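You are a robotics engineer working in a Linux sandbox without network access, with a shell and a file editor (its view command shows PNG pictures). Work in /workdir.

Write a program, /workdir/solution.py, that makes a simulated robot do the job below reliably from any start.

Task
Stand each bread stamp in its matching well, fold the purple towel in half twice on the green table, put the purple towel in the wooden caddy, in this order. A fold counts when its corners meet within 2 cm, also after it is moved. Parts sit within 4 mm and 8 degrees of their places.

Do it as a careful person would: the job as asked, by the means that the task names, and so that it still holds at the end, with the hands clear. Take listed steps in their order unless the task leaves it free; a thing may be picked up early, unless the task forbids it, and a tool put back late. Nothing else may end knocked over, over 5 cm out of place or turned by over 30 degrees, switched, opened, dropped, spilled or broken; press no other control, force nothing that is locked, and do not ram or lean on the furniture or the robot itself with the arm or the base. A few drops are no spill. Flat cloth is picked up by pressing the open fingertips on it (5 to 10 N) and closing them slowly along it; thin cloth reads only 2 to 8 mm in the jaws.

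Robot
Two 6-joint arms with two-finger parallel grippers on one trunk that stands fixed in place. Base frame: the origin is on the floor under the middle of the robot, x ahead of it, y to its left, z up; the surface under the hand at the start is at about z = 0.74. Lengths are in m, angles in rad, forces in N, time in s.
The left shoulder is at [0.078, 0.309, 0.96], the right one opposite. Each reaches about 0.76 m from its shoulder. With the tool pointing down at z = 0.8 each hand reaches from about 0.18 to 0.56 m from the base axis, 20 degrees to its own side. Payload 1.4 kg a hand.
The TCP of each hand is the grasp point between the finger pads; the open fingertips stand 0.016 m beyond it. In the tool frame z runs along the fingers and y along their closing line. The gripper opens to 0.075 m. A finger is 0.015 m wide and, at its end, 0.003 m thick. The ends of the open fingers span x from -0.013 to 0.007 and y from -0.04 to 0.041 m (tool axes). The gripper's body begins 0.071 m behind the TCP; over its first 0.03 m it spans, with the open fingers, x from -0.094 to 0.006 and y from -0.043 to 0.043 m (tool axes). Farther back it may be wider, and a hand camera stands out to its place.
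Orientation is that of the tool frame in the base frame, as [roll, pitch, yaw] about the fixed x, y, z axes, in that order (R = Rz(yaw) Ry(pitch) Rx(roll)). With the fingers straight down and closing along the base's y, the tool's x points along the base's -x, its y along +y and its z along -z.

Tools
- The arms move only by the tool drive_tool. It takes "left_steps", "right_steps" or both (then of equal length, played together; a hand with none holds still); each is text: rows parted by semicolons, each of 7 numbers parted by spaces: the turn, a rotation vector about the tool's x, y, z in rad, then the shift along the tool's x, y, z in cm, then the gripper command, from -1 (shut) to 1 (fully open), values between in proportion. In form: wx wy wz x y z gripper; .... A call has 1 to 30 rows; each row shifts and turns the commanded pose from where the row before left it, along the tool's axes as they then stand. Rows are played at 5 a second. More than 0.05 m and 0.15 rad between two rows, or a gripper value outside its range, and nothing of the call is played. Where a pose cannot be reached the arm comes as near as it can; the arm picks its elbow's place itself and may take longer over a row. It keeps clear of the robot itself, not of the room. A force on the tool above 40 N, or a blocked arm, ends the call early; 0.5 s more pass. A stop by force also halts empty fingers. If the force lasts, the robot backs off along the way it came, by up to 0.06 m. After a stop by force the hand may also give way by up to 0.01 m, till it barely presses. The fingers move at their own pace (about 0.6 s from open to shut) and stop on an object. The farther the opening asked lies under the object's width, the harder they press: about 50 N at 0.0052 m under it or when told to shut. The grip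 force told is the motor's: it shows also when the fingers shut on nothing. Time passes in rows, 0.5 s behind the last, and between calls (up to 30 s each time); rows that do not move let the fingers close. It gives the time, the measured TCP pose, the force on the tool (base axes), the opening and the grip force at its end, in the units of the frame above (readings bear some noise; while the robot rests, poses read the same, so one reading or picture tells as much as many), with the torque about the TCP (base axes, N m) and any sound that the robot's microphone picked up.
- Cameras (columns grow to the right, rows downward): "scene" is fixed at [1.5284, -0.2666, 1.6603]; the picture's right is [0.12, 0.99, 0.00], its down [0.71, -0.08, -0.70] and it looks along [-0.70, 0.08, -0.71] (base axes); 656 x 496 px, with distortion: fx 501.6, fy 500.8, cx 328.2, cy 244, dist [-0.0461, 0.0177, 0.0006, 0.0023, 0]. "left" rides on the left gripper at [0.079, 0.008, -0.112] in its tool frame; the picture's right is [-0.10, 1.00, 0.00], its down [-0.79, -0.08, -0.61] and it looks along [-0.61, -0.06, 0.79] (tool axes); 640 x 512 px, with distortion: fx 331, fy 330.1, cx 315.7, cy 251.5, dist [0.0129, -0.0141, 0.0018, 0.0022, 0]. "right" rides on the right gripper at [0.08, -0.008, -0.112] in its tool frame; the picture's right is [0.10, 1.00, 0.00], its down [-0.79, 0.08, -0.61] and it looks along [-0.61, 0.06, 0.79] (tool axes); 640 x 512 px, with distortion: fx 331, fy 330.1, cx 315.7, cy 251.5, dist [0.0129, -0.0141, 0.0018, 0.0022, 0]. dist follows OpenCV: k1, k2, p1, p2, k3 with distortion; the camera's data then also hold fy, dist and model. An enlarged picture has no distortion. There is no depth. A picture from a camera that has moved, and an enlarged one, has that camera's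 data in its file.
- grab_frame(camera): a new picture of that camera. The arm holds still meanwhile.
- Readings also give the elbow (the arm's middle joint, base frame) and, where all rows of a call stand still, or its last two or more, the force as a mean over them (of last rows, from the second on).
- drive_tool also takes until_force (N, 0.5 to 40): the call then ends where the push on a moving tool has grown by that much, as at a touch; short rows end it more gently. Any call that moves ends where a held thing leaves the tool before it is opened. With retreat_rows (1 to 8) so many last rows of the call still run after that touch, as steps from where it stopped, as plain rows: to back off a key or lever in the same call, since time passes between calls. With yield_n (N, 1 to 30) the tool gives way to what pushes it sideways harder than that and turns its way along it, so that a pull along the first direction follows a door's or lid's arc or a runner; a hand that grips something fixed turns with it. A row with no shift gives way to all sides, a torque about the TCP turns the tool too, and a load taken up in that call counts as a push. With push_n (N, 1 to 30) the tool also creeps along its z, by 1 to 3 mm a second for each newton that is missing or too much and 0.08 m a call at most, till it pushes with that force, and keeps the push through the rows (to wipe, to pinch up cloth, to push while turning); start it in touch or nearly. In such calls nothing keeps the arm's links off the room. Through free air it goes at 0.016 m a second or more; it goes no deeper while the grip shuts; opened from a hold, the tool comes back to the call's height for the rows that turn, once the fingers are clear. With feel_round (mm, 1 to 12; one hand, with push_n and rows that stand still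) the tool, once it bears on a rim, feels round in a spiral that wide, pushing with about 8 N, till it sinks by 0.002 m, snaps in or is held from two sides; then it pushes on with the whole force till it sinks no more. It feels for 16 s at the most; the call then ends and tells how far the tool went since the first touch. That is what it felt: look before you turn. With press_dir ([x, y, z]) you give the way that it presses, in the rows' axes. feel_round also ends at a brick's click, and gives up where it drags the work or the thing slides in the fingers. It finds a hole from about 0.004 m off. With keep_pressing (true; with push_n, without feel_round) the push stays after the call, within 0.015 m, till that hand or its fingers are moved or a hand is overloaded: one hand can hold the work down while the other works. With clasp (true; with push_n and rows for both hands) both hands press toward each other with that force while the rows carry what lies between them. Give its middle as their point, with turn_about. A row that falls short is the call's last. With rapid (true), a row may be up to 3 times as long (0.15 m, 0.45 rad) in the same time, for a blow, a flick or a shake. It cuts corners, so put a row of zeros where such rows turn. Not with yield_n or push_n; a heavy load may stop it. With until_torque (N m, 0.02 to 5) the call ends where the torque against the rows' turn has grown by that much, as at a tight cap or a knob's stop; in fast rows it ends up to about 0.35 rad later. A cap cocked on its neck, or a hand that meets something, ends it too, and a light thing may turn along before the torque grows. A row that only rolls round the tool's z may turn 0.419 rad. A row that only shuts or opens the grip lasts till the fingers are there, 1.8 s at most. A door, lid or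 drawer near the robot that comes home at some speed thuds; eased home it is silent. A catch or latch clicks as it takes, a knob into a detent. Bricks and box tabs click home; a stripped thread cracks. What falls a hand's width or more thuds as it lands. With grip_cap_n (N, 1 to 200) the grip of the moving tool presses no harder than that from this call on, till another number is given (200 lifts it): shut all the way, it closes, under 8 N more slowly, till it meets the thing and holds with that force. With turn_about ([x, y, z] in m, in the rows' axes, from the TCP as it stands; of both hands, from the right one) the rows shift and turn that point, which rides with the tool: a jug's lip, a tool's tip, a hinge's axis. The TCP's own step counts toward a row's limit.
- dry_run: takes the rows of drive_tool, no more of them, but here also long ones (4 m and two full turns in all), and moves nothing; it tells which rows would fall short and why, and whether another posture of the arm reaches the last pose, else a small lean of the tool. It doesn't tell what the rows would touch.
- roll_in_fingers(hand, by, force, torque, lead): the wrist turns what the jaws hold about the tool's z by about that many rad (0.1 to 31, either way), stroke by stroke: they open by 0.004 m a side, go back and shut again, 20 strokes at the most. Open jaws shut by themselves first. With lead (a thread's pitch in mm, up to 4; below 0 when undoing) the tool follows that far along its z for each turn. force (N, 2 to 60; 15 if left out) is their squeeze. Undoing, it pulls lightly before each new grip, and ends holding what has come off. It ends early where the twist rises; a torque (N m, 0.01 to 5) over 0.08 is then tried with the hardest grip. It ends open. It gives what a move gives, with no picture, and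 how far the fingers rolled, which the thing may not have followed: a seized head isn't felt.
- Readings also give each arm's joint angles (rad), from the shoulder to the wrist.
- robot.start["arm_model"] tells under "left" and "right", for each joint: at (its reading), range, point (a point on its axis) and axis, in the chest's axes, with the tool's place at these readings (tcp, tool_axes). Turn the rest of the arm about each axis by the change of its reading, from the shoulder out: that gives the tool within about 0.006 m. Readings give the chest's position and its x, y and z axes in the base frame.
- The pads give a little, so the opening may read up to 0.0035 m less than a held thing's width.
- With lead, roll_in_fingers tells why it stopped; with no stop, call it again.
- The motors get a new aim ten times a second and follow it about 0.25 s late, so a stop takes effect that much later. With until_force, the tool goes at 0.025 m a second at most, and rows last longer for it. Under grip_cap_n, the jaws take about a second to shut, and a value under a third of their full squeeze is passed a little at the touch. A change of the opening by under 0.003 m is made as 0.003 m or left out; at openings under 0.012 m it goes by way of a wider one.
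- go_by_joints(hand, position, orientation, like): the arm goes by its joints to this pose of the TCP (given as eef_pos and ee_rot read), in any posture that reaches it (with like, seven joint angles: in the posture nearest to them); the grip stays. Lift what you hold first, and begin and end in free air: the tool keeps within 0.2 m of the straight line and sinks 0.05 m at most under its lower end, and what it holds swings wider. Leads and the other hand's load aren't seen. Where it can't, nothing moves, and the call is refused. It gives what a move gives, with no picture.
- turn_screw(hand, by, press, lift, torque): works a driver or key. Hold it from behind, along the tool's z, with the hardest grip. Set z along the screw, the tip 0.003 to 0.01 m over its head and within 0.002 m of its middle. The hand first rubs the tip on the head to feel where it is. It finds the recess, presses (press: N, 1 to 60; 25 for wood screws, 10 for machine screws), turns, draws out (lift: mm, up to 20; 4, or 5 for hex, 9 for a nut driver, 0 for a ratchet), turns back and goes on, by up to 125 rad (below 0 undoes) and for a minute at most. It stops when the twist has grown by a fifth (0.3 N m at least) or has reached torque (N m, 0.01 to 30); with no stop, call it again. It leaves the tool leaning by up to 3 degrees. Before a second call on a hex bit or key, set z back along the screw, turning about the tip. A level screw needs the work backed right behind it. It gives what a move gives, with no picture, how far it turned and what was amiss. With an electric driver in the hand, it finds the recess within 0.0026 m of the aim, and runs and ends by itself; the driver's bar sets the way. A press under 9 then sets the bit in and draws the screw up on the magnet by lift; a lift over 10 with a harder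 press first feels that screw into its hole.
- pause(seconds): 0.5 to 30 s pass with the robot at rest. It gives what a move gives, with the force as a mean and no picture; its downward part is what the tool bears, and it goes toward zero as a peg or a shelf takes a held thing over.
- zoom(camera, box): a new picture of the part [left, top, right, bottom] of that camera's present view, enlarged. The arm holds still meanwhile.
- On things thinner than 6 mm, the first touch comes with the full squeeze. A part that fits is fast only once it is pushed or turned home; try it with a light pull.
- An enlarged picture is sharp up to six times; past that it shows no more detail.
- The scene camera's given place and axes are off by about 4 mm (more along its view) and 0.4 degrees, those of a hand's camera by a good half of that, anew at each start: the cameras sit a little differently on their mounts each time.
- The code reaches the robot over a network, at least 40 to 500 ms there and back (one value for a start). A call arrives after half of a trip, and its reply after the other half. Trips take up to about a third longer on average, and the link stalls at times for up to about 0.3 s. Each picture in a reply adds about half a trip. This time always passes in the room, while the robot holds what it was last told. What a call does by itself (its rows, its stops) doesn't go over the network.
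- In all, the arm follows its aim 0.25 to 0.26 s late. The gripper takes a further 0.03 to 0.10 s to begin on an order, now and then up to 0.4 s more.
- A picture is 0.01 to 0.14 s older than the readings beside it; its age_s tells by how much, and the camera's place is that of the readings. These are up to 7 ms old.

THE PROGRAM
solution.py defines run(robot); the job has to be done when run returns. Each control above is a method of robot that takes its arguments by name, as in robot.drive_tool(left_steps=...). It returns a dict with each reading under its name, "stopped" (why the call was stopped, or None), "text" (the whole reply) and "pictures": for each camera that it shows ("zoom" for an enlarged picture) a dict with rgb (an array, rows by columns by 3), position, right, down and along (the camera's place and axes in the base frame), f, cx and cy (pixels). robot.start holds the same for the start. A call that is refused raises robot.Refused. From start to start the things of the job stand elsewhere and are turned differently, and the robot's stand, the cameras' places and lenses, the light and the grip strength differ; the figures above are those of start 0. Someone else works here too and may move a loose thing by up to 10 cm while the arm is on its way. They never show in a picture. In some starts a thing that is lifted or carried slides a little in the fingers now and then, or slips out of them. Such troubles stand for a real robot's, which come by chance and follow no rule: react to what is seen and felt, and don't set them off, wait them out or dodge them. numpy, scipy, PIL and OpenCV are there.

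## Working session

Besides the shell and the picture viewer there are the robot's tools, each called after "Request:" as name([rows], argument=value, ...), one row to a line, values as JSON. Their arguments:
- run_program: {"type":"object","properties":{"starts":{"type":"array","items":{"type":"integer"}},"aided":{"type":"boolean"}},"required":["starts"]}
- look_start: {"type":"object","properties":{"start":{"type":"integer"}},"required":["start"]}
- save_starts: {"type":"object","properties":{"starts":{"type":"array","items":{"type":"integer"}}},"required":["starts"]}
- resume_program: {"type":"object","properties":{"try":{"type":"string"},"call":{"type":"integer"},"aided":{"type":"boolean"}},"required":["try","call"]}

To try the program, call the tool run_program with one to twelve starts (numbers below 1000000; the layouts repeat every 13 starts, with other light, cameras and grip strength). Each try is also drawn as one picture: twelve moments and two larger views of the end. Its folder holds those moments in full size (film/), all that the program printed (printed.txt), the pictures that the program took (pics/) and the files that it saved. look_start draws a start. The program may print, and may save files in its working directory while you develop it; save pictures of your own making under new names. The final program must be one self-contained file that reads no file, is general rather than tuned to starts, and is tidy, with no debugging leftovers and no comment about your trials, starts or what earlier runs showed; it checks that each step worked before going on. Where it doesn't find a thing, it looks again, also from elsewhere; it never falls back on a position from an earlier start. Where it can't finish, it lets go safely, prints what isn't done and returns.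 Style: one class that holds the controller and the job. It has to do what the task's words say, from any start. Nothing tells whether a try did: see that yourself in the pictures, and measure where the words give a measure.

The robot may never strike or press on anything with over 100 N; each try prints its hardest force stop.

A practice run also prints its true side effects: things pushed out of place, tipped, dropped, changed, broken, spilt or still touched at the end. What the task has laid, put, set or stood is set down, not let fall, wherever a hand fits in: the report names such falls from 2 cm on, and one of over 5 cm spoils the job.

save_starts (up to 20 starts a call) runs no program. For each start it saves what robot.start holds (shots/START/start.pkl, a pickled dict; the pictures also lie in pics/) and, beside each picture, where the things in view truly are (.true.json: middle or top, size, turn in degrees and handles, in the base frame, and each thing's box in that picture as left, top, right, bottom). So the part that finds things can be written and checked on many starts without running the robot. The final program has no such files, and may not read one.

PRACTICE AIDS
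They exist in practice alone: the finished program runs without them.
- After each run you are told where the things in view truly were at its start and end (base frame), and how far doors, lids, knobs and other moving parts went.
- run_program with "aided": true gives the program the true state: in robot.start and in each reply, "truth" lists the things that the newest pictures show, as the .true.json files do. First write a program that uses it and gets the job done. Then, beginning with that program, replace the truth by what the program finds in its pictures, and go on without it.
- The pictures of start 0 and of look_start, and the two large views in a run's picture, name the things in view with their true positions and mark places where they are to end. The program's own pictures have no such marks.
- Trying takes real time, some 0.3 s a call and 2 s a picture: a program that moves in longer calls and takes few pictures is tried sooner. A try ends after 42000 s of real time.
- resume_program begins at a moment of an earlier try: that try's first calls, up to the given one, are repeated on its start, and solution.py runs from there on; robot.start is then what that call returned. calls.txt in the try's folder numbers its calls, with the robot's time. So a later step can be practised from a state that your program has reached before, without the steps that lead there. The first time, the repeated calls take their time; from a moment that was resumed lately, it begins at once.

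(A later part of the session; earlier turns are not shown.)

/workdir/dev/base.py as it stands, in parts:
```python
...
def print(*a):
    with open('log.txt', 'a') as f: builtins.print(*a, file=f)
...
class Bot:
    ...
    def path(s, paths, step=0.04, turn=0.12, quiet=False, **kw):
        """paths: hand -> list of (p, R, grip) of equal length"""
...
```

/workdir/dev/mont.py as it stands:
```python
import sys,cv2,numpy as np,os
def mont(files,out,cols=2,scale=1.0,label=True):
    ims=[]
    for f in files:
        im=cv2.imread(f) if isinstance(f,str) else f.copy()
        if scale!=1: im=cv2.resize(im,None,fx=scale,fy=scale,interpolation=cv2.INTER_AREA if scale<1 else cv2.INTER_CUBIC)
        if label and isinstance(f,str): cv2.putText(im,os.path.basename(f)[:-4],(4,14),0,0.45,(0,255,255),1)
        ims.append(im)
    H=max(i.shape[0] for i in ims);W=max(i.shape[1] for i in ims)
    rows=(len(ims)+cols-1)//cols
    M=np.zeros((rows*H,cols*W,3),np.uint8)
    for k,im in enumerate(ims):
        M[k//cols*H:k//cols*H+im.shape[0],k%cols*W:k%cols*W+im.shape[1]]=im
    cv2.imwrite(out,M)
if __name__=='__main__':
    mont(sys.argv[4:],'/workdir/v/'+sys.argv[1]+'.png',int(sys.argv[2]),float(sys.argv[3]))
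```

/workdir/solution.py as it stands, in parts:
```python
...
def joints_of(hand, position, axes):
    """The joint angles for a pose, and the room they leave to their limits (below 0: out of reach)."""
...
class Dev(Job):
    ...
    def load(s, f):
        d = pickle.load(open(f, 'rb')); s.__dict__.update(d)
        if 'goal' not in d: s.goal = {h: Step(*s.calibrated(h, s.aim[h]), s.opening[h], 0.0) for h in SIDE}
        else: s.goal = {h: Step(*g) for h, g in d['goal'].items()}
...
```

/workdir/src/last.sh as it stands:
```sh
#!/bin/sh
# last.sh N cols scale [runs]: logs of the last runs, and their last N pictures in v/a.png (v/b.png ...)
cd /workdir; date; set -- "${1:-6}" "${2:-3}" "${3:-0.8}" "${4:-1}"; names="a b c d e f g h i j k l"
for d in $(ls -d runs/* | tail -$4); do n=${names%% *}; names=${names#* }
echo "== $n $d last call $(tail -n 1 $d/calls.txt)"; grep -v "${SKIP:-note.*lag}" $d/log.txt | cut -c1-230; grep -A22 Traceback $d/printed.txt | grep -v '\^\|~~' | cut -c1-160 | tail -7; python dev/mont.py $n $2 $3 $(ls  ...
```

```bash
cd /workdir; src/last.sh 12 4 0.55 2
```

```text
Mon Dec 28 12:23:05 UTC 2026
== a runs/053_start0 last call 52 117.0 s grab_frame
corner [ 0.26   -0.6309  0.74  ] [-0.012  -0.0019 -0.015 ] -0.009159860946975672
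TOWEL flat #19 [[0.664, -0.215, 0.741], [0.353, -0.155, 0.742], [0.262, -0.606, 0.741], [0.573, -0.655, 0.715]] d01,02,03,12,13,23 [317. 561. 450. 460. 547. 316.] top 0.744 open 1.0
   found [ 0.4626 -0.4187  0.74  ] [ 0.463  -0.4078  0.7348] -0.15330743019754256 False
TOWEL flat #23 [[0.598, -0.121, 0.741], [0.287, -0.06, 0.742], [0.255, -0.51, 0.671], [0.504, -0.573, 0.741]] d01,02,03,12,13,23 [317. 523. 462. 457. 557. 266.] top 0.746 open 0.97
   found [ 0.3884 -0.3178  0.74  ] [ 0.411  -0.316   0.7238] -0.19249526204466777 True
  TEXT 29 stops so far: 1, the hardest at 40 N stopped in row 5 (left hand): the force on the tool passed its limit at 40 N (the readings are from after the stop); the commanded pose is now the measured one
  TEXT 30 stops so far: 1, the hardest at 40 N
  TEXT 31 stops so far: 1, the hardest at 40 N
  TEXT 32 stops so far: 1, the hardest at 40 N
  TEXT 33 stops so far: 1, the hardest at 40 N
  TEXT 34 stops so far: 1, the hardest at 40 N
  TEXT 35 stops so far: 1, the hardest at 40 N
real 242.27276992797852
TOWEL seen #36 [[0.268, -0.088, 0.741], [0.26, -0.096, 0.743], [0.28, -0.553, 0.743], [0.278, -0.547, 0.741]] d01,02,03,12,13,23 [ 11. 465. 459. 457. 451.   7.] top 0.756 open 0.53
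  TEXT 37 stops so far: 1, the hardest at 40 N
  TEXT 39 stops so far: 1, the hardest at 40 N
  TEXT 40 stops so far: 1, the hardest at 40 N
  TEXT 41 stops so far: 1, the hardest at 40 N
  TEXT 42 stops so far: 1, the hardest at 40 N
  TEXT 43 stops so far: 1, the hardest at 40 N
  TEXT 44 stops so far: 1, the hardest at 40 N
  TEXT 45 stops so far: 1, the hardest at 40 N
TOWEL seen #46 [[0.326, 0.062, 0.747], [0.27, 0.012, 0.929], [0.261, -0.343, 0.743], [0.268, -0.359, 0.741]] d01,02,03,12,13,23 [197. 410. 425. 401. 416.  18.] top 0.945 open 0.4
  note #46 seen_corner [ 0.2498 -0.0986  0.74  ] corner [ 0.241  -0.0868  0.74  ] bite [ 0.3117 -0.1362  0.74  ] tail [ 0.2391 -0.3549  0.74  ] end [ 0.3019 -0.3115  0.74  ]
  TEXT 47 stops so far: 1, the hardest at 40 N
  TEXT 48 stops so far: 1, the hardest at 40 N
  TEXT 49 stops so far: 1, the hardest at 40 N
real 394.9028503894806
TOWEL seen #50 [[0.245, -0.225, 0.635], [0.262, -0.334, 0.768], [0.262, -0.346, 0.743], [0.269, -0.361, 0.741]] d01,02,03,12,13,23 [173. 163. 174.  28.  39.  17.] top 0.783 open 0.3
  TEXT 51 stops so far: 1, the hardest at 40 N
  note #51 scene [ 0.4    -0.1789  0.74  ] end [ 0.357  -0.1359  0.74  ] az 0.9465
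  File "solution.py", line 963, in run
    j.stow_towel(); j.peek(j.caddy.t, 'in'); log('real', time.time() - t0)
  File "solution.py", line 827, in stow_towel
    axes[hand] = self.leaning(hand, spots[hand] + [0.006, 0, 0.015], axes[hand], -level(azimuths[hand])).axes
  File "solution.py", line 683, in leaning
    raise Trouble(f"the {hand} hand can't reach {point.round(2)}")
<run_path>.Trouble: the left hand can't reach [ 0.39 -0.16  0.76]
== b runs/053_start9 last call 51 108.3 s grab_frame
corner [ 0.3191 -0.5302  0.74  ] [-0.0009  0.0058 -0.015 ] 0.006904427226468212
TOWEL flat #19 [[0.709, -0.145, 0.741], [0.397, -0.094, 0.742], [0.321, -0.546, 0.73], [0.633, -0.539, 0.675]] d01,02,03,12,13,23 [316. 558. 407. 459. 508. 317.] top 0.744 open 0.96
   found [ 0.5188 -0.3403  0.74  ] [ 0.515 -0.331  0.722] -0.16038309727041156 False
TOWEL flat #23 [[0.644, -0.037, 0.741], [0.332, 0.019, 0.742], [0.307, -0.433, 0.674], [0.559, -0.491, 0.741]] d01,02,03,12,13,23 [317. 524. 462. 458. 558. 267.] top 0.745 open 0.97
   found [ 0.4491 -0.2303  0.74  ] [ 0.4605 -0.2355  0.7245] -0.1757562329981192 True
real 238.64550471305847
TOWEL seen #35 [[0.331, 0.012, 0.741], [0.323, 0.006, 0.743], [0.324, -0.452, 0.743], [0.323, -0.445, 0.741]] d01,02,03,12,13,23 [ 10. 464. 457. 458. 451.   7.] top 0.756 open 0.52
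TOWEL seen #45 [[0.369, 0.176, 0.762], [0.334, 0.099, 0.93], [0.32, -0.25, 0.743], [0.33, -0.265, 0.741]] d01,02,03,12,13,23 [188. 429. 443. 396. 410.  18.] top 0.94 open 0.41
  note #45 seen_corner [0.3213 0.0106 0.74  ] corner [0.3248 0.0077 0.74  ] bite [ 0.3965 -0.0308  0.74  ] tail [ 0.3253 -0.2723  0.74  ] end [ 0.389  -0.2399  0.74  ]
real 371.7019102573395
TOWEL seen #49 [[0.336, -0.064, 0.749], [0.318, -0.272, 0.75], [0.32, -0.251, 0.743], [0.329, -0.266, 0.741]] d01,02,03,12,13,23 [209. 188. 202.  22.  15.  18.] top 0.784 open 0.3
  note #50 scene [ 0.4731 -0.0792  0.74  ] end [ 0.4218 -0.0362  0.74  ] az 1.1574
  File "solution.py", line 963, in run
    j.stow_towel(); j.peek(j.caddy.t, 'in'); log('real', time.time() - t0)
  File "solution.py", line 827, in stow_towel
    axes[hand] = self.leaning(hand, spots[hand] + [0.006, 0, 0.015], axes[hand], -level(azimuths[hand])).axes
  File "solution.py", line 683, in leaning
    raise Trouble(f"the {hand} hand can't reach {point.round(2)}")
<run_path>.Trouble: the left hand can't reach [ 0.47 -0.07  0.76]
```

View /workdir/v/b.png

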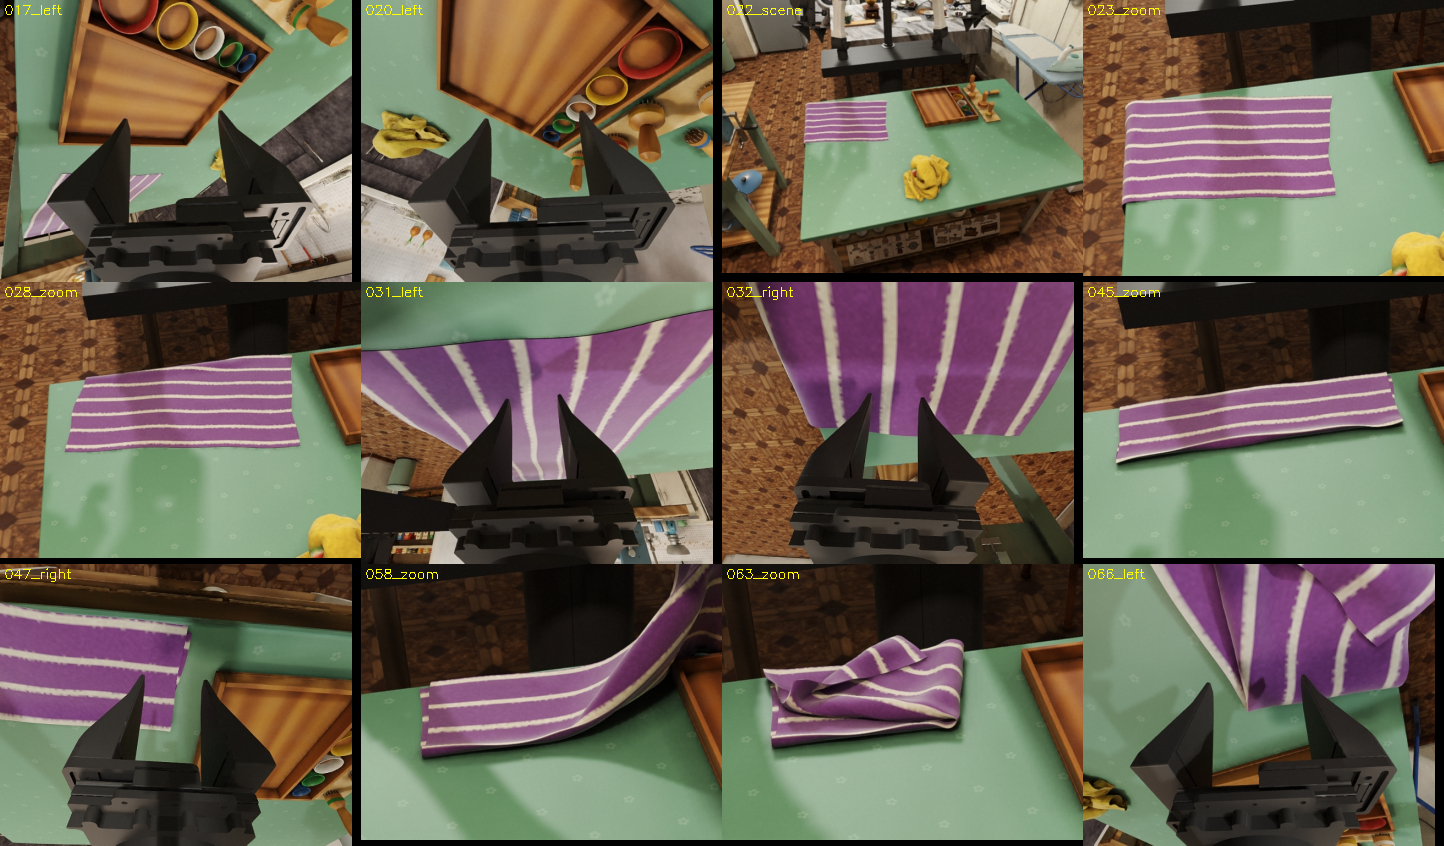

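View /workdir/v/a.png

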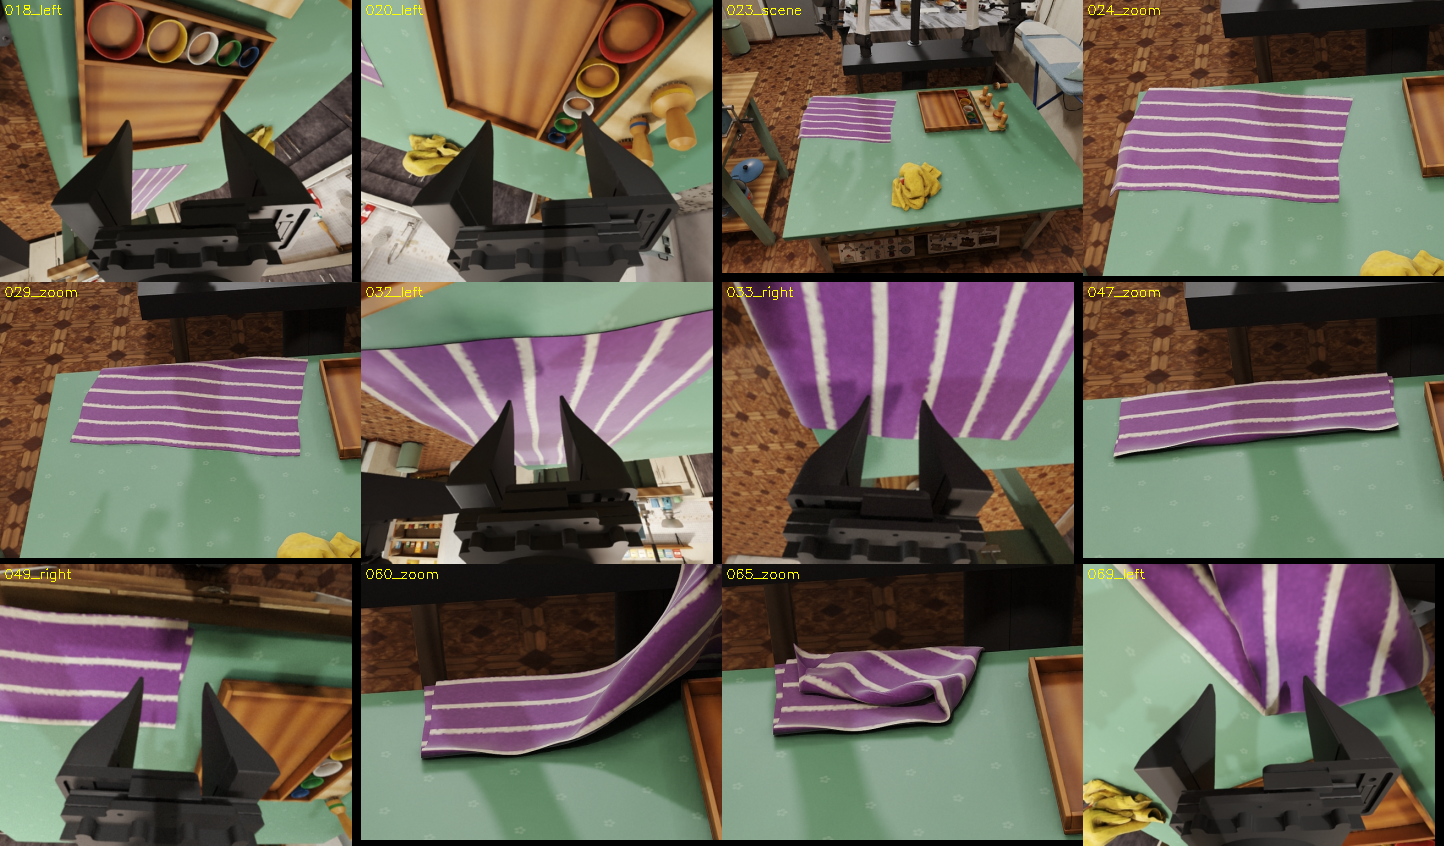

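```bash
cd /workdir; grep lag runs/053_start*/log.txt; cat runs/053_start0/calls.txt | sed -n 19,36p
```

```text
runs/053_start0/log.txt:  note #30 lag 0.0148 z 0.7435 miss [ 0.0045 -0.0048  0.    ]
runs/053_start0/log.txt:  note #30 lag 0.0137 z 0.7397 miss [0.0001 0.0009 0.    ]
runs/053_start0/log.txt:  note #40 lag 0.0005 z 0.7399 miss [-0.0012  0.0004  0.    ]
runs/053_start0/log.txt:  note #41 lag 0.0009 z 0.7399 miss [-0.0012  0.0004  0.    ]
runs/053_start0/log.txt:  note #42 lag -0.0012 z 0.7398 miss [-0.0012  0.0004  0.    ]
runs/053_start9/log.txt:  note #29 lag 0.0148 z 0.7472 miss [0.0008 0.0007 0.    ]
runs/053_start9/log.txt:  note #29 lag 0.015 z 0.7373 miss [ 0.     -0.0002  0.    ]
runs/053_start9/log.txt:  note #39 lag 0.001 z 0.7406 miss [-0.0003  0.0027  0.    ]
runs/053_start9/log.txt:  note #40 lag -0.0009 z 0.7403 miss [-0.0003  0.0027  0.    ]
runs/053_start9/log.txt:  note #41 lag -0.001 z 0.7402 miss [-0.0003  0.0027  0.    ]
19 35.9 s zoom
20 39.1 s drive_tool
21 42.5 s drive_tool
22 45.7 s drive_tool
23 46.0 s zoom
24 51.6 s drive_tool
25 51.8 s grab_frame
26 52.3 s grab_frame
27 54.0 s drive_tool
28 55.9 s drive_tool
29 57.6 s drive_tool
30 60.2 s drive_tool
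31 66.4 s drive_tool
32 68.2 s drive_tool
33 72.2 s drive_tool
34 76.4 s drive_tool
35 81.2 s drive_tool
36 81.5 s zoom
```

```bash
cd /workdir; python - <<'E'
import pickle,sys,glob
sys.path.insert(0,'/workdir')
from solution import *
for r,ns in (('053_start0',(24,27,28,29,30)),('053_start9',(24,27,28,29))):
  for n in ns:
    d=pickle.load(open(f'runs/{r}/{n:03d}_state.pkl','rb'))
    for h in ('left',):
        g=d['goal'][h]; q,room=joints_of(h,*d['aim'][h]); print(r,n,h,g[0],g[1][:,2],q,round(room,3))
  print(d['bias'],d['caddy'].t)
E
ls runs/053_start0/film
```

```text
053_start0 24 left [ 0.4239 -0.1359  0.7826] [-0.0917 -0.4706 -0.8776] [ 0.8319  1.2307  0.6743  0.8461  1.1902 -0.8519] 0.121
053_start0 27 left [ 0.4199 -0.1399  0.7506] [-0.0917 -0.4706 -0.8776] [ 0.8423  1.298   0.7385  0.7744  1.2091 -0.8412] 0.159
053_start0 28 left [ 0.4167 -0.1397  0.7506] [-0.0917 -0.4706 -0.8776] [ 0.8464  1.2795  0.7757  0.754   1.2103 -0.837 ] 0.184
053_start0 29 left [ 0.4241 -0.1446  0.7673] [-0.0791 -0.4827 -0.8722] [ 0.8426  1.2622  0.6765  0.7882  1.1946 -0.8401] 0.122
053_start0 30 left [ 0.4198 -0.1417  0.7506] [-0.0917 -0.4706 -0.8776] [ 0.8446  1.3283  0.7307  0.7992  1.2216 -0.8389] 0.154
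{'left': array([-0.0154,  0.0067,  0.0036,  0.0712, -0.019 , -0.0318]), 'right': array([ 0.0082, -0.0069,  0.0272,  0.0153,  0.0174,  0.0337])} [0.464  0.0951 0.74  ]
053_start9 24 left [ 0.4813 -0.0491  0.7836] [-0.0681 -0.3834 -0.9211] [ 0.6734  1.2367  0.6505  1.0313  1.2368 -1.0118] 0.108
053_start9 27 left [ 0.4783 -0.0561  0.7516] [-0.0681 -0.3834 -0.9211] [ 0.6871  1.3117  0.6955  0.959   1.251  -0.9974] 0.133
053_start9 28 left [ 0.4751 -0.0574  0.7516] [-0.0681 -0.3834 -0.9211] [ 0.6926  1.2956  0.7278  0.9408  1.252  -0.9916] 0.153
053_start9 29 left [ 0.4751 -0.0574  0.7516] [-0.0681 -0.3834 -0.9211] [ 0.6926  1.3156  0.7383  0.9499  1.2606 -0.9916] 0.159
{'left': array([-0.0208,  0.0065, -0.0095,  0.0345, -0.0193, -0.0479]), 'right': array([ 0.0292, -0.003 ,  0.0118, -0.0314,  0.0466,  0.0176])} [0.5191 0.1958 0.74  ]
00_0s.png
01_9s.png
02_21s.png
03_27s.png
04_35s.png
05_52s.png
06_66s.png
07_81s.png
08_93s.png
09_100s.png
10_111s.png
11_117s.png
```

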